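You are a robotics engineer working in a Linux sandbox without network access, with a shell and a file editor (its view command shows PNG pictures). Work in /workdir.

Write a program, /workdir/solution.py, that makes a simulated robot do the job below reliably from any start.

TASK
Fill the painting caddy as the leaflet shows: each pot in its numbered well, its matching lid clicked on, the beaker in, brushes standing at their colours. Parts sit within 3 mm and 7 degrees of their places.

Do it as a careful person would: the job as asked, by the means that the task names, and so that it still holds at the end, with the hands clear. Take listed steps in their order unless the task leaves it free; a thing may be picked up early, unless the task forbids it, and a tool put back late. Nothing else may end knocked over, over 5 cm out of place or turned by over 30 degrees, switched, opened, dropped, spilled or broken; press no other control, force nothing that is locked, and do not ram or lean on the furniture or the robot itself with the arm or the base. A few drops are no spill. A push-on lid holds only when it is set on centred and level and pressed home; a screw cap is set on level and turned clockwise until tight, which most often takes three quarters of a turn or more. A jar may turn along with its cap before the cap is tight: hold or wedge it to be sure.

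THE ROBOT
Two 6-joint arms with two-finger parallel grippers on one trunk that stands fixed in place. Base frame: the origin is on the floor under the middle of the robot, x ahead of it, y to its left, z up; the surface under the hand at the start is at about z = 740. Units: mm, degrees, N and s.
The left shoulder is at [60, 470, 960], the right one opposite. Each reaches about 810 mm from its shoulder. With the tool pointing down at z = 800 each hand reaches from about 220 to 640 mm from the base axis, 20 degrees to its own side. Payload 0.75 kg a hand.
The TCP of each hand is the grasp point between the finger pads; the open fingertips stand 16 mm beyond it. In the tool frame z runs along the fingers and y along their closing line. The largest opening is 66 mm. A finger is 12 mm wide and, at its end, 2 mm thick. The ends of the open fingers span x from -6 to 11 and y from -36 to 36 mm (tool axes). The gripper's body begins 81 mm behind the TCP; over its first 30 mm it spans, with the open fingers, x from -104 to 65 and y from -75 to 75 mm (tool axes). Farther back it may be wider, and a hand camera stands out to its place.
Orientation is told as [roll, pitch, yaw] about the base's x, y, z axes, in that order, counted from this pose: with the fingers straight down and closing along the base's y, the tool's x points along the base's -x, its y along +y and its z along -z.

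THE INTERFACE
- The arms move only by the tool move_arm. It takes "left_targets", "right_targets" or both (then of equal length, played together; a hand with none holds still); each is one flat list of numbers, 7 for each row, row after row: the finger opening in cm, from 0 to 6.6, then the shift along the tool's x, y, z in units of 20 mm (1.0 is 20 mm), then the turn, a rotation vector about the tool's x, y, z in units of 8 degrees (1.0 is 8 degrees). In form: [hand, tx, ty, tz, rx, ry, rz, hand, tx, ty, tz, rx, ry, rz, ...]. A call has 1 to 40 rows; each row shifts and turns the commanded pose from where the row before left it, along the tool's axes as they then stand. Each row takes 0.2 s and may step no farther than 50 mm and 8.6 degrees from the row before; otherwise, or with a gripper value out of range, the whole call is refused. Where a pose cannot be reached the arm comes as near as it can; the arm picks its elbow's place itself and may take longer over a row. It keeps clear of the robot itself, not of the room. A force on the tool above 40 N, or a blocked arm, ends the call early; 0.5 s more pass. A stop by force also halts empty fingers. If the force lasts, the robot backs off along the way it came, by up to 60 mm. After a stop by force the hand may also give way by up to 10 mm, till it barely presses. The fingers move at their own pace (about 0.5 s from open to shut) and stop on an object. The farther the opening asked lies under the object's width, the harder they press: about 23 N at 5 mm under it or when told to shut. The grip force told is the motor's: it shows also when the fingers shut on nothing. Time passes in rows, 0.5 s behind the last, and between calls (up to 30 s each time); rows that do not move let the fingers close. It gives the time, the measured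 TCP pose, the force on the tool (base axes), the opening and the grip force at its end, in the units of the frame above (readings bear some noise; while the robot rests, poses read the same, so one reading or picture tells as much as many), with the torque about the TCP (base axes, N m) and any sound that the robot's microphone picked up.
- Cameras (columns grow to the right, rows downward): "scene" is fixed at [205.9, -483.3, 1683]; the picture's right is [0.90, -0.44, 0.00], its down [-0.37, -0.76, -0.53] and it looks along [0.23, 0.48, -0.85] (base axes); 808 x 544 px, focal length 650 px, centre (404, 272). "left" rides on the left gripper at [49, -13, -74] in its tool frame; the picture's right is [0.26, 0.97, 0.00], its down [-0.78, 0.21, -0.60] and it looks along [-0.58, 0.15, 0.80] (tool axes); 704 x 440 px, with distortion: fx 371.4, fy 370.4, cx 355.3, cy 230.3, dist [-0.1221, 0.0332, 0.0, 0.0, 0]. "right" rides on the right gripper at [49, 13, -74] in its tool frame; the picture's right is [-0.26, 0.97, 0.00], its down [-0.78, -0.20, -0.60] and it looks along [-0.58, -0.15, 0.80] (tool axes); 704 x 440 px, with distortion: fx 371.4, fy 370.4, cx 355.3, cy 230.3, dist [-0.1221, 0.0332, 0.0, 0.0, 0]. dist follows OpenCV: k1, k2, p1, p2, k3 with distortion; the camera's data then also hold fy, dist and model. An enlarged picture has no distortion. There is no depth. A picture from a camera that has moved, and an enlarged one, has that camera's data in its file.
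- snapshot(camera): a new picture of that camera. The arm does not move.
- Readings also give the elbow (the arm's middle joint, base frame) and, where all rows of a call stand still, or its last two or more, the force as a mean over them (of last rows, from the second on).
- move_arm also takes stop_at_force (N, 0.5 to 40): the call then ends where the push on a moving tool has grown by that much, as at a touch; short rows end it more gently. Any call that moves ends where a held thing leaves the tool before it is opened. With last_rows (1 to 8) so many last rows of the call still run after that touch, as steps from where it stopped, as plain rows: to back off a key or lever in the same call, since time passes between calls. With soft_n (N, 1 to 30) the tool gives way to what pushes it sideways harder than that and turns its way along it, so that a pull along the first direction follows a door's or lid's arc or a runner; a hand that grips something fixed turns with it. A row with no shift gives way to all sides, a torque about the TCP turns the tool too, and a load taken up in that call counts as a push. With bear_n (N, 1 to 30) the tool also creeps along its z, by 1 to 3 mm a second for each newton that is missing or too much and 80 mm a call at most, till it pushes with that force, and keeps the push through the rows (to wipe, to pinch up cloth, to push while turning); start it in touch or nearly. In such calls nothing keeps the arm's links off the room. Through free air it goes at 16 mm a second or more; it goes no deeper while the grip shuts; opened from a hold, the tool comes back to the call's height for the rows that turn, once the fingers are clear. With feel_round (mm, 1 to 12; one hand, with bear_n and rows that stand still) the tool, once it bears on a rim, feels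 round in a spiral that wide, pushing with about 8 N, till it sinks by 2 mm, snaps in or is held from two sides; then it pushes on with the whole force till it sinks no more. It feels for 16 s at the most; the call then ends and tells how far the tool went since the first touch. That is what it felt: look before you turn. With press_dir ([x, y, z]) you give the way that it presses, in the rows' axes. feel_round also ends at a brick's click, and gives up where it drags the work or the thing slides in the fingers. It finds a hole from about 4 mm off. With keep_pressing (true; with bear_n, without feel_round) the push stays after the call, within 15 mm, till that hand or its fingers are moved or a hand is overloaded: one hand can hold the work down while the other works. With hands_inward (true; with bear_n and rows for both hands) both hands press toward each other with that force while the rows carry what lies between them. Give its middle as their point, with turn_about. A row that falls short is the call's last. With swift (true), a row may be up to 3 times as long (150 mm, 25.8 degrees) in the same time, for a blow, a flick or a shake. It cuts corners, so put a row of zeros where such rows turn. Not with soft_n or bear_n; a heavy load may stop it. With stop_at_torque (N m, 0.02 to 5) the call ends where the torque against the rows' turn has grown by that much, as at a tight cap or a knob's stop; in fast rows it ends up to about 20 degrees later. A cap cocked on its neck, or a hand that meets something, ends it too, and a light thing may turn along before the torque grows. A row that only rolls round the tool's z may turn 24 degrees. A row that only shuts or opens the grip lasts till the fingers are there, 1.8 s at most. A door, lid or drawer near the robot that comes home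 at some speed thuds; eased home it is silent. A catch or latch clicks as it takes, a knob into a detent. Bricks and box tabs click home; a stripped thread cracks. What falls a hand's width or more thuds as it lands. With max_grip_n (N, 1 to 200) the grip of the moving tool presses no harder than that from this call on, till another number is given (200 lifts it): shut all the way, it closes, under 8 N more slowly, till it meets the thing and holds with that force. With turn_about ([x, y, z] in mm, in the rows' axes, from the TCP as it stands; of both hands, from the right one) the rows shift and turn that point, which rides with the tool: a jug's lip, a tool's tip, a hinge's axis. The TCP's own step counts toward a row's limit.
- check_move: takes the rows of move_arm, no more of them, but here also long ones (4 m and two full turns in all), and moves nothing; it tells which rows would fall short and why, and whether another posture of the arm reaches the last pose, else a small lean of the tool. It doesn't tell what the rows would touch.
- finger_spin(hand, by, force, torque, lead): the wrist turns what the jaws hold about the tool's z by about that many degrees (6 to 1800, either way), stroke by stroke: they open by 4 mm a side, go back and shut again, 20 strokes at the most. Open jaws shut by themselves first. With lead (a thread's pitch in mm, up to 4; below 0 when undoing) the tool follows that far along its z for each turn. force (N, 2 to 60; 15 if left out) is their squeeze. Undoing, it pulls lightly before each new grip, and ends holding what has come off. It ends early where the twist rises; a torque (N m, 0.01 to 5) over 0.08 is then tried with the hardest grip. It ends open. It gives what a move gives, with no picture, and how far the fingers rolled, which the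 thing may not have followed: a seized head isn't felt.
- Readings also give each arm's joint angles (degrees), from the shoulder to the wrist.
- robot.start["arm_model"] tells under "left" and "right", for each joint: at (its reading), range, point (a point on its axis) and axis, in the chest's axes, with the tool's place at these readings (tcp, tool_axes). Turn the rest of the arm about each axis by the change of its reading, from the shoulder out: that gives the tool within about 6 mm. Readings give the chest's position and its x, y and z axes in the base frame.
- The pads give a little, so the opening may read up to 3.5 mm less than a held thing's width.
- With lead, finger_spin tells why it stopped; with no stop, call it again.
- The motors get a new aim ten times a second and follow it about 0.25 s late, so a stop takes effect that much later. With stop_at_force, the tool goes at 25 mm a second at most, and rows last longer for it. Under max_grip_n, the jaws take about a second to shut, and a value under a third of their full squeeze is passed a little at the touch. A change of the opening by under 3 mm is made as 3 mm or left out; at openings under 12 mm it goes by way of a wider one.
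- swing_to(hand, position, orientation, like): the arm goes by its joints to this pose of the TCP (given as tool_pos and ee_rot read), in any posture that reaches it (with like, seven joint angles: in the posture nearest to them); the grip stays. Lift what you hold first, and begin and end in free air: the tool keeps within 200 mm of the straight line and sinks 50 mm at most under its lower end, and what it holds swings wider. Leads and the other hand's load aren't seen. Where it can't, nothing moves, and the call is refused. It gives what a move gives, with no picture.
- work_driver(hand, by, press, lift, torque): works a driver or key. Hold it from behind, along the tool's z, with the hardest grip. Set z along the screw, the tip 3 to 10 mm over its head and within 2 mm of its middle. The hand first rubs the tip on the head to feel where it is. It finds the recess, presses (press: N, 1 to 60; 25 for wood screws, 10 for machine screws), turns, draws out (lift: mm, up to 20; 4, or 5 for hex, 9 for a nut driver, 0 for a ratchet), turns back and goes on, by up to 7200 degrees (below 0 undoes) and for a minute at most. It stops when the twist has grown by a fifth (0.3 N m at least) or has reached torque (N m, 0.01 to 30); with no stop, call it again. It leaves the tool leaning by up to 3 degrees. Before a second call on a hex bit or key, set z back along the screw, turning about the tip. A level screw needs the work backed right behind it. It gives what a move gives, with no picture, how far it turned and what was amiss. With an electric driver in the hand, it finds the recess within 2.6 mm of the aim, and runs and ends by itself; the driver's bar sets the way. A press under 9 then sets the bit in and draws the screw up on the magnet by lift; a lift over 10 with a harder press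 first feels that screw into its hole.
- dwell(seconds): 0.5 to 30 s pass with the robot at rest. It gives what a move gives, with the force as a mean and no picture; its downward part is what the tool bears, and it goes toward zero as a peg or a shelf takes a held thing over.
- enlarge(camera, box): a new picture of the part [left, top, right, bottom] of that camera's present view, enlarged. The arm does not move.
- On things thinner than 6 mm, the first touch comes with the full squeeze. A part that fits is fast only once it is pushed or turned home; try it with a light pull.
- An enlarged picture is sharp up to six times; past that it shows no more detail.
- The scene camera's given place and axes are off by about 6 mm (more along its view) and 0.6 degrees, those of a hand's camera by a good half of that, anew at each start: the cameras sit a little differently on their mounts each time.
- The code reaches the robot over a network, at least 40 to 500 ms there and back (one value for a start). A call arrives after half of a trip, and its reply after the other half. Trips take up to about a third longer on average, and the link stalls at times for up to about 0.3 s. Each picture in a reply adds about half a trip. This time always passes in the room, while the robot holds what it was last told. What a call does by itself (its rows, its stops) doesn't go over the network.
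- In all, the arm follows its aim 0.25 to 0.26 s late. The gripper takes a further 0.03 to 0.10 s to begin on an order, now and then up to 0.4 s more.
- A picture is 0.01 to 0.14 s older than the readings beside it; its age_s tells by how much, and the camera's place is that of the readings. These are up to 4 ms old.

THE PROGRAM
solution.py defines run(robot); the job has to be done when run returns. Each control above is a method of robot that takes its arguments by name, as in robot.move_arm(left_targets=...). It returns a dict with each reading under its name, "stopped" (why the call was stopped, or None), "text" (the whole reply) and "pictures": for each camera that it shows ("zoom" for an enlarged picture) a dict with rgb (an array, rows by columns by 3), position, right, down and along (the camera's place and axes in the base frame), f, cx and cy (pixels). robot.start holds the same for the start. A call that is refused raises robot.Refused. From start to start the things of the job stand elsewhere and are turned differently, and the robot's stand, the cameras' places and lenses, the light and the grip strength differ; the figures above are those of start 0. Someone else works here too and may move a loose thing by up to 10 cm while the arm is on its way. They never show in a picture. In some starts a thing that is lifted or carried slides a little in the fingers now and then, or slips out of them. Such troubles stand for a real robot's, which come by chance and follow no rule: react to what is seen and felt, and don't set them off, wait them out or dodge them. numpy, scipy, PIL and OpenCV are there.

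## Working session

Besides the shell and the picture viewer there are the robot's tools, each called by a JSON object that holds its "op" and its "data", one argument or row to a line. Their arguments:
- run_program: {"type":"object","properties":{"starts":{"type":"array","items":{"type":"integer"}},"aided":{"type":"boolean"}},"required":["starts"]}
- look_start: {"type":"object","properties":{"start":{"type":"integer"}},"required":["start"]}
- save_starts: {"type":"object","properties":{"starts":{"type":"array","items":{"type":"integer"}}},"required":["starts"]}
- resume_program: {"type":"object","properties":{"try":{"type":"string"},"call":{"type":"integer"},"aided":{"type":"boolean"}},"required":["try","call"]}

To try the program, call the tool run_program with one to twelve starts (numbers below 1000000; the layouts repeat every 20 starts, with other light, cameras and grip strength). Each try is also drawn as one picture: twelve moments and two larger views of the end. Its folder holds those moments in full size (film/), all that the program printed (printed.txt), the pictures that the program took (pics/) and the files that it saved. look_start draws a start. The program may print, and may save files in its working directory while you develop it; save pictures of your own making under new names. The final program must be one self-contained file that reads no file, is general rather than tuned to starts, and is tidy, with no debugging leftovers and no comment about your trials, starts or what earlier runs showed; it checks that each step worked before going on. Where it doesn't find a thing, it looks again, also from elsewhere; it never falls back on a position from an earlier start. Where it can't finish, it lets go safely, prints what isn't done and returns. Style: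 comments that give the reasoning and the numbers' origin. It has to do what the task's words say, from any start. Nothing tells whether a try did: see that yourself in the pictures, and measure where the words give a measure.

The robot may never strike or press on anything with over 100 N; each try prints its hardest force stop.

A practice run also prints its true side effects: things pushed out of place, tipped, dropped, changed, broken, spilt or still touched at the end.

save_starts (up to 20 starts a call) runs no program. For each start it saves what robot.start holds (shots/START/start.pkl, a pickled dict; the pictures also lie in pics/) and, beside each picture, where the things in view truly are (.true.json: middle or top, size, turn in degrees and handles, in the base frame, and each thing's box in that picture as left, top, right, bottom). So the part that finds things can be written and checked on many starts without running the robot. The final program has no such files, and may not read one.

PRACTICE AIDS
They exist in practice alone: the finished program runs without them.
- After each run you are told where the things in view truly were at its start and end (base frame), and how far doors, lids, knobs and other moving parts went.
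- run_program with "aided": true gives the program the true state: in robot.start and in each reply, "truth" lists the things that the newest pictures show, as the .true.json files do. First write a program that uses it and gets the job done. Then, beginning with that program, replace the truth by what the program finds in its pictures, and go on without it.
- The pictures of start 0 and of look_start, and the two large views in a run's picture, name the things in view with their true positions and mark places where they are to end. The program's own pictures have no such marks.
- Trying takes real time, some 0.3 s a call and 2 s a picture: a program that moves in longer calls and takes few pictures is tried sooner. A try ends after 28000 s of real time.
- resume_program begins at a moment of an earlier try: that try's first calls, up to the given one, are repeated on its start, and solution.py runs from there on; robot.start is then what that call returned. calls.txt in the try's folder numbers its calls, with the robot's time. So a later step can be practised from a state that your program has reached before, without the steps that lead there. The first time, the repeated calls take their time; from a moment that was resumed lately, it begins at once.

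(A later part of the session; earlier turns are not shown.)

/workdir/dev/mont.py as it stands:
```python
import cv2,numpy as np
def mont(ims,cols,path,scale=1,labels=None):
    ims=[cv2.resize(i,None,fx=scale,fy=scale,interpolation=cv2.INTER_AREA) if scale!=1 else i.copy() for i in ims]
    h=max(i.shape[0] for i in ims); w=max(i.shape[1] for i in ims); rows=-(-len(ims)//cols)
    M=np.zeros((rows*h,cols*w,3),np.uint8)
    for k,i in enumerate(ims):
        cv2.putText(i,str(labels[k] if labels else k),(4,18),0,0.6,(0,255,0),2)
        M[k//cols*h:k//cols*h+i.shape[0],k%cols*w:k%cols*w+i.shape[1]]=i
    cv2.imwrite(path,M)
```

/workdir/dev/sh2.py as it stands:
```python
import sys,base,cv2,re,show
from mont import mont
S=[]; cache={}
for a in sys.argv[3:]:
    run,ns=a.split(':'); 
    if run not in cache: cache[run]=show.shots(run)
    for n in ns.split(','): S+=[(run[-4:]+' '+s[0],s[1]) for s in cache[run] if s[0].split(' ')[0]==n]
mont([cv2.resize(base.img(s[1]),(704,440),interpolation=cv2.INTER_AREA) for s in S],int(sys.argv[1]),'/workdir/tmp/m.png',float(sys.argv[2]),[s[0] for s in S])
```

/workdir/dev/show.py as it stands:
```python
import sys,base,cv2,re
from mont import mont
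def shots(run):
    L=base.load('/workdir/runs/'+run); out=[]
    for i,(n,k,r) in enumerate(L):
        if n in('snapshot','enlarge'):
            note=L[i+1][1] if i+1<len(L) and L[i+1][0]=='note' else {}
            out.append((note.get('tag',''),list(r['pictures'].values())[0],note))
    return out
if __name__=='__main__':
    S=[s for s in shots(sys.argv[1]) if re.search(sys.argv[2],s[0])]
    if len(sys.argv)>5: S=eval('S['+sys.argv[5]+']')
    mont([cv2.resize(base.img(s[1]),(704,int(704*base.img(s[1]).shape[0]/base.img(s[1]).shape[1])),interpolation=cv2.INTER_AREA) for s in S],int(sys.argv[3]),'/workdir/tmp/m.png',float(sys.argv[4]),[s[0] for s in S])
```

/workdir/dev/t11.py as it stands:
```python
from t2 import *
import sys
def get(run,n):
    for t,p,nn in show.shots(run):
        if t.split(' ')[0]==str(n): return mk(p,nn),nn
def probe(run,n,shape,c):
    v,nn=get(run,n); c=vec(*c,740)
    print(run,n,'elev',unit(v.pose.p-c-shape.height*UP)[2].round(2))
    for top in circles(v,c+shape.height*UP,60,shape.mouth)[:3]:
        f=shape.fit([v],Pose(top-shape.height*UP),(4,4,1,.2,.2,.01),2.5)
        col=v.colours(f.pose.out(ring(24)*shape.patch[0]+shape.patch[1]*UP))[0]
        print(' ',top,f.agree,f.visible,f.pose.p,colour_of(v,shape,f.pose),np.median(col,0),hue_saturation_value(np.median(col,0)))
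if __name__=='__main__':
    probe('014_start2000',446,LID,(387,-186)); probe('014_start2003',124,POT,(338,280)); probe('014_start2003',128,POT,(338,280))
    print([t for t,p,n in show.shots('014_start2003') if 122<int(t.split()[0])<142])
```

{"op": "run_program", "data": {
  "starts": [2018,2019,2020]
}}

```text
start 2018: the program ran to its end; ended at 4119 s after 2207 calls; force stops 0; side effects: none; picture: runs/018_start2018/film.png
truly, at the start (base frame, mm): painting caddy middle [556.0, 84.0, 764.0], turned -86.0 degrees; yellow paint pot middle [595.0, 429.0, 758.0], turned -90.0 degrees; orange paint pot middle [381.0, 420.0, 758.0], turned -91.0 degrees; red paint pot middle [613.0, 486.0, 758.0], turned -43.0 degrees; pink paint pot middle [332.0, 228.0, 758.0], turned -111.0 degrees; purple paint pot middle [513.0, 554.0, 758.0], turned -67.0 degrees; blue paint pot middle [495.0, 480.0, 758.0], turned -30.0 degrees; green paint pot middle [423.0, 347.0, 758.0], turned -132.0 degrees; black paint pot middle [501.0, 291.0, 758.0], turned -105.0 degrees; rinse beaker middle [653.0, 305.0, 775.0], turned -113.0 degrees; teal class brush middle [543.0, -341.0, 756.0], turned -72.0 degrees; white class brush middle [557.0, -383.0, 756.0], turned -72.0 degrees; orange class brush middle [530.0, -298.0, 756.0], turned -72.0 degrees; yellow pot lid middle [526.0, -179.0, 745.0], turned -93.0 degrees; orange pot lid middle [685.0, -116.0, 745.0], turned -93.0 degrees; red pot lid middle [371.0, -2.0, 745.0], turned -107.0 degrees
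truly, at the end (base frame, mm): painting caddy middle [556.0, 84.0, 764.0], turned -86.0 degrees; orange paint pot middle [593.0, 159.0, 774.0], turned 180.0 degrees; red paint pot middle [597.0, 102.0, 774.0], turned -92.0 degrees; pink paint pot middle [601.0, 46.0, 774.0], turned -121.0 degrees; purple paint pot middle [647.0, 137.0, 756.0], turned -86.0 degrees; black paint pot middle [501.0, 291.0, 758.0], turned -105.0 degrees; rinse beaker middle [534.0, -34.0, 791.0], turned -144.0 degrees; teal class brush middle [614.0, 1.0, 836.0], turned -11.0 degrees; white class brush middle [615.0, -28.0, 836.0], turned -34.0 degrees; orange class brush middle [617.0, -58.0, 836.0], turned -38.0 degrees; yellow pot lid middle [590.0, 214.0, 790.0], turned -32.0 degrees; orange pot lid middle [393.0, 34.0, 745.0], turned -108.0 degrees; red pot lid middle [597.0, 102.0, 790.0], turned -86.0 degrees; pink pot lid middle [601.0, 46.0, 790.0], turned -41.0 degrees; purple pot lid middle [687.0, -174.0, 745.0], turned -108.0 degrees; green pot lid middle [529.0, 98.0, 790.0], turned -26.0 degrees
Giving up on a step: the purple pot is not to be seen.
Giving up on a step: the black pot is not to be seen.
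Giving up on a step: the orange lid is out of reach or hemmed in.
Giving up on a step: the purple pot is not to be seen.
Giving up on a step: the black pot is not to be seen.
Giving up on a step: the orange lid is not to be seen.
Not in place: purple pot, black pot, orange lid, purple lid, black lid.

start 2019: the program ran to its end; ended at 7017 s after 3839 calls; force stops 1, the hardest at 40 N; side effects: none; picture: runs/018_start2019/film.png
truly, at the start (base frame, mm): painting caddy middle [626.0, 100.0, 764.0], turned -80.0 degrees; yellow paint pot middle [572.0, 387.0, 758.0], turned -80.0 degrees; orange paint pot middle [370.0, 465.0, 758.0], turned -74.0 degrees; red paint pot middle [575.0, 559.0, 758.0], turned -83.0 degrees; pink paint pot middle [392.0, 250.0, 758.0], turned -94.0 degrees; purple paint pot middle [388.0, 408.0, 758.0], turned -110.0 degrees; blue paint pot middle [547.0, 462.0, 758.0], turned -75.0 degrees; green paint pot middle [502.0, 380.0, 758.0], turned -95.0 degrees; black paint pot middle [448.0, 251.0, 758.0], turned -87.0 degrees; rinse beaker middle [664.0, 332.0, 775.0], turned -87.0 degrees; teal class brush middle [471.0, -338.0, 756.0], turned -88.0 degrees; white class brush middle [473.0, -382.0, 756.0], turned -88.0 degrees; orange class brush middle [470.0, -293.0, 756.0], turned -88.0 degrees; yellow pot lid middle [522.0, -186.0, 745.0], turned -106.0 degrees; orange pot lid middle [651.0, -131.0, 745.0], turned -90.0 degrees; red pot lid middle [397.0, -88.0, 745.0], turned -74.0 degrees
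truly, at the end (base frame, mm): painting caddy middle [590.0, 98.0, 764.0], turned -96.0 degrees; yellow paint pot middle [645.0, 220.0, 774.0], turned -93.0 degrees; orange paint pot middle [640.0, 165.0, 774.0], turned -113.0 degrees; red paint pot middle [634.0, 110.0, 774.0], turned -98.0 degrees; pink paint pot middle [454.0, -6.0, 756.0], turned -132.0 degrees; purple paint pot middle [578.0, 227.0, 774.0], turned -125.0 degrees; blue paint pot middle [575.0, 168.0, 781.0], turned -130.0 degrees; green paint pot middle [567.0, 116.0, 774.0], turned -117.0 degrees; black paint pot middle [561.0, 60.0, 774.0], turned -81.0 degrees; rinse beaker middle [636.0, 286.0, 778.0], turned -71.0 degrees; teal class brush middle [633.0, 7.0, 836.0], turned -38.0 degrees; white class brush middle [631.0, -22.0, 836.0], turned -69.0 degrees; orange class brush middle [628.0, -53.0, 836.0], turned -41.0 degrees; yellow pot lid middle [645.0, 220.0, 790.0], turned -41.0 degrees; orange pot lid middle [399.0, 46.0, 745.0], turned -46.0 degrees; red pot lid middle [634.0, 110.0, 790.0], turned -50.0 degrees
Giving up on a step: the blue pot is not to be seen.
Giving up on a step: the green pot does not go in.
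Giving up on a step: the orange lid is not to be seen.
Giving up on a step: the pink lid is not to be seen.
Giving up on a step: the black lid is not to be seen.
Giving up on a step: the white beaker is not to be seen.
Giving up on a step: the pink pot is not to be seen.
Giving up on a step: the blue pot is not to be seen.
Giving up on a step: the orange lid is not to be seen.
Giving up on a step: the green lid is not to be seen.
Giving up on a step: the black lid is not to be seen.
Giving up on a step: the white beaker is not to be seen.
Not in place: pink pot, blue pot, orange lid, pink lid, blue lid, green lid, black lid, white beaker.

start 2020: the program ran to its end; ended at 3264 s after 1834 calls; force stops 0; side effects: none; picture: runs/018_start2020/film.png
truly, at the start (base frame, mm): painting caddy middle [569.0, 119.0, 764.0], turned -90.0 degrees; yellow paint pot middle [617.0, 434.0, 758.0], turned -98.0 degrees; orange paint pot middle [412.0, 464.0, 758.0], turned -72.0 degrees; red paint pot middle [606.0, 523.0, 758.0], turned -56.0 degrees; pink paint pot middle [392.0, 295.0, 758.0], turned -135.0 degrees; purple paint pot middle [503.0, 530.0, 758.0], turned -95.0 degrees; blue paint pot middle [529.0, 384.0, 758.0], turned -33.0 degrees; green paint pot middle [448.0, 395.0, 758.0], turned -84.0 degrees; black paint pot middle [558.0, 326.0, 758.0], turned -92.0 degrees; rinse beaker middle [701.0, 379.0, 775.0], turned -99.0 degrees; teal class brush middle [624.0, -332.0, 756.0], turned -96.0 degrees; white class brush middle [620.0, -376.0, 756.0], turned -96.0 degrees; orange class brush middle [629.0, -287.0, 756.0], turned -96.0 degrees; yellow pot lid middle [525.0, -202.0, 745.0], turned -80.0 degrees; orange pot lid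 middle [655.0, -87.0, 745.0], turned -73.0 degrees; red pot lid middle [432.0, -4.0, 745.0], turned -113.0 degrees
truly, at the end (base frame, mm): painting caddy middle [569.0, 119.0, 764.0], turned -90.0 degrees; yellow paint pot middle [611.0, 247.0, 774.0], turned -117.0 degrees; orange paint pot middle [610.0, 191.0, 774.0], turned -69.0 degrees; red paint pot middle [611.0, 134.0, 774.0], turned -109.0 degrees; pink paint pot middle [611.0, 75.0, 781.0], turned -159.0 degrees; purple paint pot middle [542.0, 247.0, 774.0], turned -100.0 degrees; blue paint pot middle [543.0, 191.0, 774.0], turned -68.0 degrees; green paint pot middle [543.0, 134.0, 774.0], turned -107.0 degrees; black paint pot middle [543.0, 79.0, 774.0], turned -115.0 degrees; rinse beaker middle [539.0, 3.0, 791.0], turned -140.0 degrees; teal class brush middle [621.0, 33.0, 836.0], turned -61.0 degrees; white class brush middle [621.0, 3.0, 836.0], turned -66.0 degrees; orange class brush middle [621.0, -27.0, 836.0], turned -37.0 degrees; yellow pot lid middle [611.0, 247.0, 790.0], turned -15.0 degrees; orange pot lid middle [610.0, 191.0, 790.0], turned -48.0 degrees; red pot lid middle [611.0, 134.0, 790.0], turned -107.0 degrees
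Giving up on a step: the pink pot is not to be seen.
Giving up on a step: the black lid is not to be seen.
Giving up on a step: the pink pot is not to be seen.
Giving up on a step: the black lid is not to be seen.
Not in place: pink pot, pink lid, black lid.
```

```bash
cd /workdir/dev; for s in 2018 2019 2020; do echo "-- $s"; grep -E "INJECT|TROUBLE|STOP [^N]|on caddy|DUMP" ../runs/018_start$s/log.txt | cut -c1-150 | awk '{k=$0; sub(/^\[[0-9]+\] /,"",k); if(k!=p) print; p=k}' | grep -v -E "DUMP (yellow|red|teal|orange_brush|survey)" | head -48; done
```

```text
-- 2018
[109] INJECT orange pot 0.4462209877538992 [455.66 375.91 834.65]
[111] TROUBLE dropped
[142] DUMP orange_pot
[193] INJECT pink pot 0.8358486534626841 [637.84 135.71 823.7 ]
[195] TROUBLE dropped
[226] TROUBLE the pink pot is no longer before the fingers
[255] DUMP pink_pot
[307] TROUBLE the purple pot is not to be seen
[530] DUMP purple_pot
[548] INJECT blue pot ready [534.28 153.4  772.53]
[550] TROUBLE the blue pot has slipped out
[555] DUMP blue_pot
[593] DUMP green_pot
[645] TROUBLE the black pot is not to be seen
[868] DUMP black_pot
[910] TROUBLE the orange lid is out of reach or hemmed in
[925] DUMP orange_lid
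[986] INJECT pink lid ready [608.76  45.76 794.15]
[988] TROUBLE the pink lid has slipped out
[1001]   on caddy [(67, 74, array([40.01, 40.72, 45.56]))]
[1024] DUMP pink_lid
[1070] DUMP blue_lid
[1105] DUMP green_lid
[1118] INJECT white beaker 0.25553552146576164 [656.84 302.   817.67]
[1120] TROUBLE dropped
[1152] DUMP white_beaker
[1223] INJECT white brush 0.1549266684547933 [ 484.86 -409.22  844.5 ]
[1225] TROUBLE dropped
[1251] TROUBLE the white brush is no longer before the fingers
[1313] DUMP white_brush
[1342] TROUBLE the orange brush does not stay where it is seen
[1345] TROUBLE in recovery the arm has stopped short
[1456] TROUBLE the purple pot is not to be seen
[1679] DUMP purple_pot
[1731] TROUBLE the black pot is not to be seen
[1954] DUMP black_pot
[1983] INJECT orange lid 0.5731843449239811 [475.62  42.92 806.19]
[1985] TROUBLE dropped
[2038] TROUBLE the orange lid is not to be seen
[2200] DUMP orange_lid
-- 2019
[149] INJECT orange pot 0.343409891913584 [420.44 435.81 834.38]
[151] TROUBLE dropped
[189] DUMP orange_pot
[226] INJECT pink pot 0.8884427191870351 [620.06  61.75 823.23]
[228] TROUBLE dropped
[235] DUMP pink_pot
[258] DUMP purple_pot
[280] INJECT blue pot ready [573.05 171.1  773.18]
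[283] HEARD None STOP stopped in row 5 (left hand): the held thing left the tool; the commanded pose is now the measured one []
[283] TROUBLE stopped in row 5 (left hand): the held thing left the tool; the commanded pose is now the measured one
[342] TROUBLE the blue pot is not to be seen
[522] DUMP blue_pot
[576] TROUBLE the green pot does not go in
[825] DUMP green_pot
[848] DUMP black_pot
[910] INJECT orange lid 0.40208775830709287 [398.27  15.35 817.31]
[912] TROUBLE dropped
[965] TROUBLE the orange lid is not to be seen
[1127] DUMP orange_lid
[1189] INJECT pink lid ready [628.67  51.3  794.99]
[1198] TROUBLE the pink lid is not in the fingers as it should be
[1202] TROUBLE in recovery the pink lid is not in the fingers as it should be
[1263] TROUBLE the pink lid is not to be seen
[1431] DUMP pink_lid
[1474] DUMP purple_lid
[1528] TROUBLE the black lid is not to be seen
[1727] DUMP black_lid
[1737] INJECT white beaker 0.2800519179314028 [658.1  316.24 811.94]
[1739] TROUBLE dropped
[1798] TROUBLE the white beaker is not to be seen
[1978] DUMP white_beaker
[2020] INJECT white brush 0.22922030323171524 [ 379.98 -387.96  870.24]
[2022] TROUBLE dropped
[2069] DUMP white_brush
[2167] HEARD None STOP stopped in row 3 (left hand): the force on the tool passed its limit at 40 N (the readings are from after the stop); the comman
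[2167] TROUBLE stopped in row 3 (left hand): the force on the tool passed its limit at 40 N (the readings are from after the stop); the commanded pose
[2171] TROUBLE in recovery the pink pot is not in the fingers as it should be
[2215] TROUBLE the pink pot cannot be brought there as it is held
[2250] TROUBLE the pink pot is not in the fingers as it should be
[2254] TROUBLE in recovery the pink pot is not in the fingers as it should be
[2321] TROUBLE the pink pot is not to be seen
[2383] DUMP pink_pot
[2439] TROUBLE the blue pot is not to be seen
[2678] DUMP blue_pot
[2704] DUMP green_pot
[2756] TROUBLE the orange lid is not to be seen
[3023] DUMP orange_lid
[3093] TROUBLE the green lid is not to be seen
-- 2020
[80] INJECT orange pot 0.440492262996686 [446.68 428.08 830.77]
[82] TROUBLE dropped
[119] DUMP orange_pot
[148] INJECT pink pot 0.9028684462290814 [604.13  81.94 823.93]
[150] TROUBLE dropped
[209] TROUBLE the pink pot is not to be seen
[389] DUMP pink_pot
[408] DUMP purple_pot
[420] INJECT blue pot ready [538.04 188.09 771.26]
[422] TROUBLE the blue pot has slipped out
[427] DUMP blue_pot
[446] DUMP green_pot
[466] DUMP black_pot
[534] INJECT orange lid 0.5591964844162226 [461.19  53.34 806.66]
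[536] TROUBLE dropped
[565] DUMP orange_lid
[626] DUMP purple_lid
[665] DUMP blue_lid
[705] DUMP green_lid
[732] INJECT black lid 0.9438773742481429 [533.09  72.95 817.64]
[734] TROUBLE dropped
[787] TROUBLE the black lid is not to be seen
[949] DUMP black_lid
[959] INJECT white beaker 0.33339915270781545 [683.82 314.23 812.33]
[961] TROUBLE dropped
[988] TROUBLE the caddy is not to be seen
[1020] DUMP white_beaker
[1093] INJECT white brush 0.3644990849190677 [ 325.73 -283.51  839.68]
[1095] TROUBLE dropped
[1151] TROUBLE the white brush does not stay upright in the fingers
[1193] DUMP white_brush
[1323] TROUBLE the pink pot is not to be seen
[1562] DUMP pink_pot
[1612] TROUBLE the black lid is not to be seen
[1827] DUMP black_lid
```

```bash
cd /workdir/dev; cat > pl.sh <<'E'
#!/bin/bash
awk -F'[][]' -v a=$2 -v b=$3 '$2>=a && $2<=b' /workdir/runs/$1/log.txt | cut -c1-${4:-150}
E
chmod +x pl.sh; ./pl.sh 018_start2018 30 50 | grep -E "pot|orange lid"; ./pl.sh 018_start2018 180 232 | grep -v caddy_in; ./pl.sh 018_start2018 893 912 | grep -v caddy_in;  python3 -c "
import show
print([t for t,p,n in show.shots('018_start2018')[:30]])"
```

```text
[32]   seen red pot [624.92 483.76 740.13] 102 108 470 
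[32]   seen orange pot [393.17 419.01 740.02] 88 96 337 
[32]   seen blue pot [507.06 478.54 740.13] 93 104 392 
[32]   seen pink pot [525.93 552.24 740.04] 94 106 417 
[32]   seen yellow pot [606.98 426.15 740.22] 91 108 455 
[34]   seen yellow pot [606.82 426.5  739.81] 88 96 338 [-0.15  0.36 -0.41]
[34]   seen pink pot [526.05 551.76 739.95] 85 97 341 [ 0.12 -0.48 -0.08]
[34]   seen red pot [624.86 483.95 739.95] 87 100 348 [-0.06  0.19 -0.19]
[34]   seen blue pot [507.08 479.02 739.74] 73 84 322 [ 0.02  0.48 -0.39]
[38]   seen green pot [434.11 347.05 740.02] 97 103 352 
[38]   seen pink pot [342.02 228.15 739.57] 73 86 320 [-184.03 -323.61   -0.38]
[43]   seen orange lid [ 694.92 -117.93  739.96] 72 73 405 
[183]   check red pot 68 76 [ 0.52 -0.41  0.2  -0.21 -0.24  0.  ] red
[183] DUMP red_pot
[183] ===== pink pot
[185]   hover 98 105 [-0.61 -0.14 -0.83] pink
[185] fetch pink pot [ 10.01  28.89 122.71   0.   -11.6   -0.  ] [-34.26  59.73  52.35 -22.96  31.47  34.22]
[187]   close 92 105 [ 0.03 -0.49 -1.16 -0.14 -0.08  0.  ] pink
[191]   shut [-0.87 -0.    0.42] 30.7
[193] INJECT pink pot 0.8358486534626841 [637.84 135.71 823.7 ]
[195] TROUBLE dropped
[198] ===== pink pot
[200]   check pink pot 15 76 [ 0.34 -0.14 -0.11 -0.04  0.31 -0.  ] None
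[202]   check pink pot 0 76 [0. 0. 0. 0. 0. 0.] None
[204]   check pink pot 16 75 [ 0.71 -0.08 -0.13  0.24  1.4   0.  ] None
[206]   seen white beaker [662.2  302.28 739.31] 98 98 304 [-0.14 -0.57 -0.71]
[218]   seen blue pot [507.23 479.46 739.61] 73 85 320 [ 0.16  0.44 -0.13]
[222]   seen green pot [434.12 346.79 740.09] 96 103 354 [9.61 8.89 0.01]
[222]   seen pink pot [342.08 227.97 739.6 ] 68 87 322 
[224]   hover 93 106 [2.02 4.04 1.06] pink
[224] fetch pink pot [-39.95  20.15 144.74   0.   -24.89   0.  ] [-34.26  59.73  52.35 -22.96  31.47  34.22]
[226]   close 24 105 [-1.79 -0.51 -0.06  0.07 -0.02  0.  ] None
[226] TROUBLE the pink pot is no longer before the fingers
[229] ===== pink pot
[231]   hover 87 105 [-3.52 -4.33  0.26] pink
[231] fetch pink pot [-40.82  20.09 144.72   0.   -24.82  -0.  ] [-34.26  59.73  52.35 -22.96  31.47  34.22]
[895]   shut [ 2.09 -0.48 -0.88] 35.3
[898]   hold 50 54 0 0 [ 0.23  0.14 -0.36  0.2  -0.3  -0.  ] 35.1
[898]   pot 53 57 [ 0.27 -0.23  0.02]
[904]   ready [-0.11 -0.12  1.23]
[905]   pushed 3 [-0.02  0.25  1.31] [-0.8  0.7  9.6] 35.1 False
[906] HEARD snap STOP None []
[906]   pushed 16 [ 0.79 -0.08  0.14] [-9.7  5.2 19.1] 35.1 True
[910]   check yellow lid 66 72 [ 0.43 -0.3   0.09 -0.11  0.31  0.  ] yellow
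[910] DUMP yellow_lid
[910] ===== orange lid
[910] TROUBLE the orange lid is out of reach or hemmed in
['', '5 discover_caddy', '7 calibrate', '9 calibrate', '11 calibrate', '13 calibrate', '15 calibrate', '', '19 calibrate', '21 calibrate', '23 calibrate', '25 calibrate', '27 calibrate', '29 read_dots', '32 survey', '34 survey', '36 survey', '38 survey', '41 survey', '43 survey', '45 survey', '47 survey', '49 survey', '51 survey', '53 survey', '55 survey', '57 survey', '60 survey', '62 survey', '64 survey']
```

```bash
cd /workdir/dev; python3 sh2.py 3 0.75 018_start2018:34,36,38,185,224,226; python3 - <<'E'
from t11 import *
for n,c in ((34,(526,552)),(32,(526,552)),(185,(526,552)),(38,(342,228)),(224,(342,228)),(36,(512,291)),(38,(512,291)),(34,(512,291))):
    try: probe('018_start2018',n,POT,c)
    except Exception as e: print(e)
E
./pl.sh 018_start2018 27 31; grep -A1 "^\[27\] \[" ../runs/018_start2018/log.txt | head -3
```

```text
018_start2018 34 elev 0.93
  [526. 552. 776.] 85 97 [526.06 551.74 739.99] pink [132.82  70.48 141.09] [292.98   0.5  141.09]
018_start2018 32 elev 0.76
  [527.5 552.  776. ] 98 106 [525.93 552.25 740.  ] pink [138.11  74.75 145.92] [293.42   0.49 145.92]
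  [500.5 540.  776. ] 23 107 [500.06 539.64 740.15] None [164.13 123.17 113.63] [ 11.33   0.31 164.13]
018_start2018 185 elev 0.5
  [524.5 552.  776. ] 98 105 [525.68 552.25 739.09] pink [136.92  76.37 141.86] [295.47   0.46 141.86]
  [488.5 541.5 776. ] 13 65 [487.17 540.89 739.54] None [82.4  45.03 61.54] [333.49   0.45  82.4 ]
  [505. 519. 776.] 12 79 [505.57 517.78 739.7 ] None [209.36 129.23  54.86] [ 28.88   0.74 209.36]
018_start2018 38 elev 0.98
  [342. 228. 776.] 70 86 [342.02 228.13 739.57] pink [254.39 165.65 190.49] [343.2    0.35 254.39]
018_start2018 224 elev 0.5
  [345. 231. 776.] 93 106 [344.03 232.04 740.71] pink [254.51 157.37 178.  ] [347.26   0.38 254.51]
  [312. 255. 776.] 11 73 [312.09 254.76 740.03] None [134.21  56.23  53.2 ] [  2.25   0.6  134.21]
018_start2018 36 elev 1.0
  [510.5 289.5 776. ] 96 96 [510.6  289.69 739.42] None [61.95 50.95 48.95] [ 9.23  0.21 61.95]
018_start2018 38 elev 0.82
  [513.5 291.  776. ] 94 104 [512.28 290.41 740.14] None [68.64 55.26 51.31] [13.67  0.25 68.64]
  [486.5 289.5 776. ] 34 104 [485.34 290.19 739.83] None [91.92 63.52 47.42] [21.71  0.48 91.92]
018_start2018 34 elev 0.91
  [516.5 291.  776. ] 25 62 [515.96 290.3  739.99] None [80.78 65.95 61.26] [14.41  0.24 80.78]
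  [519.5 313.5 776. ] 19 76 [519.94 313.07 740.03] None [99.39 59.75 28.44] [26.48  0.71 99.39]
[27] caddy 396 412 [-0.18 -0.45 -0.2  -0.01  0.13  0.05]
[27] [ -1.67   0.78  -0.93   3.96  -2.51   3.05   0.04  -3.2    3.82  -0.42   0.05  -0.21  -0.41  -0.04  -0.21   0.85  -2.2    1.    -1.71  -1.85   2.
[29]   caddy_in 335 345 [ 0.36  0.68  0.44  0.06 -0.11  0.08]
[29] dots ['teal', 'white', 'orange'] [array([180.58,   0.57, 132.53], dtype=float32), array([ 28.93,   0.07, 207.64], dtype=float32), array([ 23.16, 
[27] [ -1.67   0.78  -0.93   3.96  -2.51   3.05   0.04  -3.2    3.82  -0.42   0.05  -0.21  -0.41  -0.04  -0.21   0.85  -2.2    1.    -1.71  -1.85   2.68  -0.37  -0.24   0.04 565.05  82.48 739.95 -86.72]
[29]   caddy_in 335 345 [ 0.36  0.68  0.44  0.06 -0.11  0.08]
```

View /workdir/tmp/m.png

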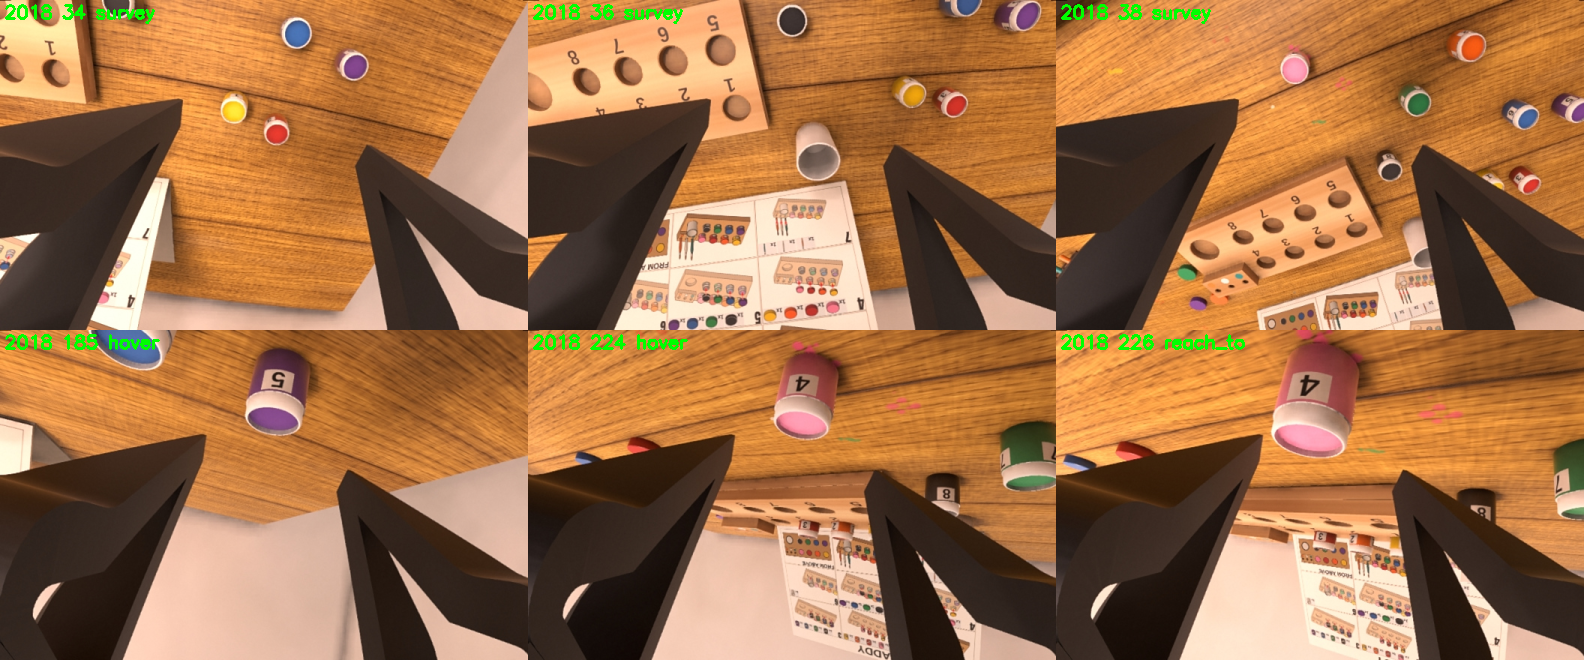

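```bash
cd /workdir; ls; ls src dev | head -120; wc -l src/*.py
```

```text
dev
pics
runs
shots
solution.py
src
start0
tmp
dev:
__pycache__
a1.py
a10.py
a11.py
a12.py
a2.py
a3.py
a4.py
a5.py
a6.py
a7.py
a8.py
a9.py
base.py
build.py
c1.py
c2.py
c3.py
c4.py
c5.py
c6.py
c7.py
cam.py
dbg.py
e1.py
e10.py
e2.py
e3.py
e4.py
e5.py
e6.py
e7.py
e8.py
e9.py
ed.py
ends.py
fit0.py
kin.py
mont.py
ov.py
p1.py
p2.py
pl.py
pl.sh
sh2.py
show.py
sm.sh
sol.py
st1.py
st2.py
st3.py
st4.py
t1.py
t10.py
t11.py
t12.py
t13.py
t14.py
t15.py
t2.py
t3.py
t4.py
t5.py
t6.py
t7.py
t8.py
t9.py
xp.py

src:
10_geometry.py
20_arm.py
30_camera.py
40_caddy.py
50_things.py
60_room.py
70_cell.py
80_job.py
90_job.py
   118 src/10_geometry.py
   279 src/20_arm.py
   165 src/30_camera.py
   183 src/40_caddy.py
   279 src/50_things.py
    48 src/60_room.py
   245 src/70_cell.py
   408 src/80_job.py
   366 src/90_job.py
  2091 total
```

```bash
cd /workdir; cat src/50_things.py
```

```text
# ---------------------------------------------------------------- the things

# The leaflet's colours for wells 1 to 8, and for the brush holes from the left.
PAINTS = ("yellow", "orange", "red", "pink", "purple", "blue", "green", "black")
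HANDLES = ("teal", "white", "orange")
# Each paint's range of hues, to halfway between the measured ones, and its least saturation: orange and
# yellow must be told from the wood, whose saturation is 0.3 to 0.55.
HUES = {"red": (-12, 12, 0.3), "orange": (12, 32, 0.5), "yellow": (32, 80, 0.36), "green": (110, 175, 0.3),
        "blue": (195, 242, 0.3), "purple": (242, 288, 0.3), "pink": (288, 348, 0.2)}
NEAR, FAR, RIM = (0.12, 1), (-1, -0.35), (-0.15, 1)     # how a wall must face the camera to show an edge


class Shape:
    """A round thing, its foot at the origin.

    rings: radius, height, where the edge shows, and +1 if it is white within, -1 if without, else 0.
    side:  radius and height at both ends of the wall, and +1 if it is white.
    mouth: the radius of the circle by which its top is found.
    patch: radius and height of a ring on which its colour is read."""

    def __init__(self, name, radius, height, mouth, patch, rings, side):
        self.name, self.radius, self.height, self.mouth, self.patch = name, radius, height, mouth, patch
        self.rings, self.side = rings, side

    def outline(self, covers=(), sunk=0.0):
        """The outline for fit_edges, less what lies under the height `sunk` or behind the `covers`."""
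        def outline(pose, view):
            eye, parts = pose.into(view.pose.p), []
            out = ring(48)
            for radius, z, (low, high), white in self.rings:
                points = radius * out + z * UP
                facing = (unit(eye - points) * out).sum(1)
                shown = (facing > low) & (facing < high)
                parts.append((points[shown], cross(UP, out[shown]) * (white or 1), white))
            r0, z0, r1, z1, white = self.side
            touch = (r0 + (r1 - r0) * (eye[2] - z0) / (z1 - z0)) / max(norm(eye[:2]), 1)
            for sign in (1, -1) if touch < 0.4 else ():
                out = rz(bearing(eye) + sign * math.degrees(math.acos(touch)))[:, 0]
                a, b = r0 * out + z0 * UP, r1 * out + z1 * UP
                t = (np.arange(z0 + 1.5, z1 - 1, 2.5)[:, None] - z0) / (z1 - z0)
                parts.append((a + t * (b - a), np.tile(unit(b - a) * sign, (len(t), 1)), white))
            points, tangents = (np.vstack([part[i] for part in parts]) for i in (0, 1))
            white = np.concatenate([np.full(len(part[0]), part[2] != 0) for part in parts])
            shown = points[:, 2] >= sunk
            points = pose.out(points)
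            for foot, radius, height in covers:
                shown &= ~behind_cylinder(points, view.pose.p, foot, radius + 1, height + 1)
            white = white[shown, None]
            return points[shown], tangents[shown] @ pose.R.T, lambda p: np.where(white, paler(p), changing(p))
        return outline

    def fit(self, views, pose, spread, off, covers=(), sunk=0.0):
        """Fit its pose, which may be `off` mm from `pose`."""
        scale = views[0].focal[0] / norm(pose.out((0, 0, self.height / 2)) - views[0].pose.p)
        reaches = [max(2, round(off * scale * share)) for share in (1, 0.7, 0.45, 0.3, 0.2)] + [2]
        return fit_edges(views, pose, self.outline(covers, sunk), spread, reaches)


# Sizes measured in enlarged pictures. A pot has a coloured body, a white neck and paint 3 mm under its rim.
POT = Shape("pot", 16, 36, 14.0, (5, 34),
            [(14.55, 36, FAR, 1), (13.7, 36, RIM, -1), (16, 28, (-0.1, 1), 1), (16, 1.3, NEAR, 0)], (16, 2, 16, 27, 0))
LID = Shape("lid", 18, 11, 17.8, (11, 11),
            [(17.75, 10.6, (-1, 0), 0), (18.05, 10.2, (0, 1), 0), (18.05, 0, NEAR, 0)], (18.05, 0, 18.05, 10, 0))
BEAKER = Shape("beaker", 26, 70, 25.2, (12, 70),
               [(26, 70, (-1, -0.05), 1), (24, 70, NEAR, -1), (23.5, 0.5, NEAR, 1)], (23.5, 0, 26, 70, 1))


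def edge_votes(view, centre, half, step, faint):
    """The edges on the level plane through `centre`, whatever the colours: for each cell a complex number
    with twice the angle of the edge's normal. Its size nears 1 for contrasts well over `faint`."""
    rgb, seen, cells = view.plan(centre, (half, half), step)
    logs = cv2.GaussianBlur(np.log(rgb + 15), (0, 0), 0.7)
    slope = np.gradient(logs, axis=0) + 1j * np.gradient(logs, axis=1)
    seen = cv2.erode(seen.astype(np.uint8), np.ones((3, 3))).astype(np.float32)
    return (slope ** 2).sum(2) / ((abs(slope) ** 2).sum(2) + faint ** 2) * seen, seen, cells


def offsets(reach, step):
    """The cells of a square pattern, as complex offsets from its middle."""
    n = np.arange(-math.ceil(reach / step), math.ceil(reach / step) + 1)
    return (n[:, None] + 1j * n) * step + 1e-9


def matched(image, pattern):
    return cv2.filter2D(image.astype(np.float32), -1, pattern, borderType=cv2.BORDER_CONSTANT)


def peaks(score, least):
    """The cells where a score is highest in its neighbourhood, best first."""
    found = np.argwhere((score > least) & (score >= cv2.dilate(score, np.ones((9, 9)))))
    return sorted(map(tuple, found), key=lambda cell: -score[cell])


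def circles(view, centre, half, radius):
    """Middles of circles of that radius, best first. The table's straight grain cancels out in them."""
    votes, seen, cells = edge_votes(view, centre, half, 1.5, 0.05)
    offset = offsets(radius + 3, 1.5)
    band = np.exp(-0.5 * (abs(offset) - radius) ** 2)
    band /= band.sum()
    pattern, shown = band * (offset / abs(offset)) ** 2, matched(seen, band)
    score = (matched(votes.real, pattern.real) + matched(votes.imag, pattern.imag)) / np.maximum(shown, 0.8)
    return [cells[cell] for cell in peaks(score * (shown > 0.6), 0.33)]


def hue_saturation_value(rgb):
    rgb = np.asarray(rgb, np.float32)
    return np.moveaxis(cv2.cvtColor(rgb.reshape(1, -1, 3), cv2.COLOR_RGB2HSV).reshape(rgb.shape), -1, 0)


def paint_of(rgb):
    """Which paint a colour is, or None. Light and glare change a paint's brightness but hardly its hue."""
    hue, saturation, value = hue_saturation_value(rgb)
    if saturation < 0.18 and value < 150:
        return "black"
    if saturation < 0.25:
        return "pink" if min(rgb[0], rgb[2]) > 248 else None        # only pink burns out to white
    for paint, (low, high, palest) in HUES.items():
        if (hue - low) % 360 < high - low and saturation > palest:
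            return paint
    return None


def handle_of(rgb):
    """Which handle's colour this is, or None."""
    hue, saturation, value = hue_saturation_value(rgb)
    if saturation < 0.2:
        return "white" if value > 115 else None
    if 158 < hue < 208:
        return "teal"
    return "orange" if 10 < hue < 38 and saturation > 0.45 and value > 120 else None


def paint_on(view, shape, pose, top):
    """The paint of a pot or lid whose top has that colour. Where the red channel is burnt out, orange
    passes for yellow up to a hue of about 45, but the wall in its shade still tells them apart."""
    paint = paint_of(top)
    if paint != "yellow" or top.max() < 248:
        return paint
    out = np.tile(ring(36), (4, 1))
    points = shape.radius * out + np.repeat((0.55, 0.65, 0.75, 0.85), 36)[:, None] * shape.side[3] * UP
    wall = view.colours(pose.out(points[(unit(pose.into(view.pose.p) - points) * out).sum(1) > 0.25]))[0]
    wall = wall[(wall.max(1) < 248) & (wall.min(1) < 0.45 * wall.max(1))]       # neither glare nor label
    if len(wall) > 5:
        return "orange" if hue_saturation_value(np.median(wall, 0))[0] < HUES["orange"][1] else "yellow"
    return "yellow" if hue_saturation_value(top)[0] > 47 else None


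def colour_of(view, shape, pose):
    """The colour of a thing that is thought to be at `pose`; None if it does not look like one."""
    points = np.arange(10, 115, 4)[:, None] * UP if shape is BRUSH else ring(24) * shape.patch[0] + shape.patch[1] * UP
    colours = view.colours(pose.out(points))[0]
    if len(colours) < 8:
        return None
    colour = np.median(colours, 0)
    if shape is BRUSH:
        return handle_of(colour)
    if shape is LID:
        # A pot's top is a circle too, but has a white rim. Apart from a slope of the light, a lid's top is
        # even to 12 %, a pot's uneven by 25 % or more.
        points = np.vstack([ring(2 * radius) * radius for radius in (4, 8, 11, 13, 15)]) + shape.height * UP
        colours, shown = view.colours(pose.out(points))
        logs, slope = np.log(colours + 40), points[shown]
        uneven = abs(logs - slope @ np.linalg.lstsq(slope, logs, rcond=None)[0]).max(1)
        return paint_on(view, shape, pose, colour) if np.percentile(uneven, 95) < 0.18 else None
    # Under the rim, pots and the beaker are white.
    out = ring(24)
    points = (shape.mouth + 1) * out + (shape.height - 4) * UP
    wall = view.colours(pose.out(points[(unit(pose.into(view.pose.p) - points) * out).sum(1) > 0.2]))[0]
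    if len(wall) > 2 and hue_saturation_value(np.median(wall, 0))[1] > 0.35:
        return None
    return paint_on(view, shape, pose, colour) if shape is POT else "white"


def spot_round(view, shape, centre, half, covers=()):
    """Upright things of a shape with their feet near `centre`, as (colour, fit)."""
    for top in circles(view, centre + shape.height * UP, half, shape.mouth)[:24]:
        fit = shape.fit([view], Pose(top - shape.height * UP), (4, 4, 1, 0.2, 0.2, 0.01), 2.5, covers)
        if fit.share > (0.78 if shape is LID else 0.62) and fit.agree > 36:
            colour = colour_of(view, shape, fit.pose)
            if colour:
                yield colour, fit


class Brush(Shape):
    """Its z axis runs from the handle's end to the bristles."""

    # Radii along it, measured in enlarged pictures. The painted handle ends at 122 mm.
    ALONG = vec(0, 0.5, 1, 2, 3, 34, 60, 96, 122, 142, 146, 160)
    RADII = vec(2.4, 3.2, 3.6, 4.15, 4.45, 4.5, 6.5, 6.5, 3.8, 3.2, 3.7, 0.3)

    def __init__(self):
        super().__init__("brush", 6.5, 160, None, None, None, None)

    def outline(self, covers=(), sunk=0.0):
        def outline(pose, view):
            eye = pose.into(view.pose.p)
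            s = np.arange(4.5, 140, 3.0)
            radius = np.interp(s, self.ALONG, self.RADII)
            slope = (np.interp(s + 0.1, self.ALONG, self.RADII) - radius) * 10
            aside = unit(cross(UP, eye))
            points = [s[:, None] * UP + sign * radius[:, None] * aside for sign in (1, -1)]
            tangents = [sign * UP + slope[:, None] * aside for sign in (1, -1)]
            # The rounded end: its outermost point in each direction across the line of sight.
            down = unit(cross(aside, eye)) * -np.sign(cross(aside, eye)[2])
            for angle in np.radians(np.arange(-60, 61, 10)):
                out = math.cos(angle) * down + math.sin(angle) * aside
                k = np.argmax(self.ALONG[:5] * out[2] + self.RADII[:5] * norm(out[:2]))
                points.append([self.ALONG[k] * UP + self.RADII[k] * unit(out * (1, 1, 0))])
                tangents.append([unit(cross(eye, out))])
            # Where the paint ends.
            out = np.array([rz(bearing(eye) + angle)[:, 0] for angle in range(-45, 46, 15)])
            points.append(3.7 * out + 122 * UP)
            tangents.append(cross(UP, out))
            points, tangents = np.vstack(points), np.vstack(tangents)
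            shown = points[:, 2] > sunk - 0.1
            points = pose.out(points)
            for foot, radius, height in covers:
                shown &= ~behind_cylinder(points, view.pose.p, foot, radius + 1, height + 1)
            return points[shown], tangents[shown] @ pose.R.T, changing
        return outline


BRUSH = Brush()
RACK_HEIGHT = 16.0          # of a brush's axis over the table


def lying(end, direction):
    """The pose of a brush that lies with its handle's end at `end`, pointing that way."""
    return Pose(end, rz(direction) @ ry(90))


def spot_brushes(view, centre, half):
    """Lying brushes with their axes at the height of `centre`, as (colour, fit). A handle shows as two
    edges side by side that are stronger than what runs beside them, as the table's grain does."""
    votes, _, cells = edge_votes(view, centre, half, 2.0, 0.15)
    scores, directions = [], range(0, 180, 4)
    for direction in directions:
        heading = np.exp(1j * direction * DEG)
        offset = offsets(60, 2.0) / heading
        running, sides = -(votes / heading ** 2).real, []
        for across in (offset.imag, -offset.imag):
            edge, beside = (np.exp(-0.5 * ((across - at) / 1.3) ** 2) * (abs(offset.real) < 56) for at in (5.5, 11.5))
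            sides.append(matched(running, edge / edge.sum() - beside / beside.sum()))
        scores.append(np.minimum(*sides))
    found = []
    for cell in peaks(np.max(scores, 0), 0.15)[:10]:
        middle, direction = cells[cell], directions[np.argmax([score[cell] for score in scores])]
        if any(norm(pose.into(middle)[:2]) < 8 for pose in found):
            continue
        # The handle is nearly the same both ways round; only the fitted edges tell its ends apart.
        fits = [BRUSH.fit([view], lying(middle - (61 + more) * rz(way)[:, 0], way), (8, 8, 1.5, 0.5, 0.5, 4), 4)
                for way in (direction, direction + 180) for more in (0, 12, -12)]
        fit = max(fits, key=lambda f: f.agree)
        colour = colour_of(view, BRUSH, fit.pose)
        if fit.share > 0.72 and colour:
            fits = [BRUSH.fit([view], fit.pose.shifted(more * fit.pose.axis), (8, 8, 1.5, 0.5, 0.5, 4), 2)
                    for more in (0, 4, -4, 8, -8)]
            fit = max(fits, key=lambda f: f.agree)
            if fit.share > 0.85 and fit.agree > 65:
                found.append(fit.pose)
                yield colour, fit


class Thing:
    def __init__(self, shape, colour, place):
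        self.shape, self.colour = shape, colour
        self.place = place          # where its foot belongs, in the caddy's frame
        self.pose = None            # where it was last seen or put
        self.seen_from = math.inf   # from how far
        self.match = 0.0            # and how well its outline fitted
        self.lost_at = None         # where it has left the fingers
        self.placed = False
        self.clicked = False        # for a lid: whether it has been heard to snap on
        self.lies_at = RACK_HEIGHT  # for a brush: the height of its axis over the table

    def __str__(self):
        return f"{self.colour} {self.shape.name}"
```

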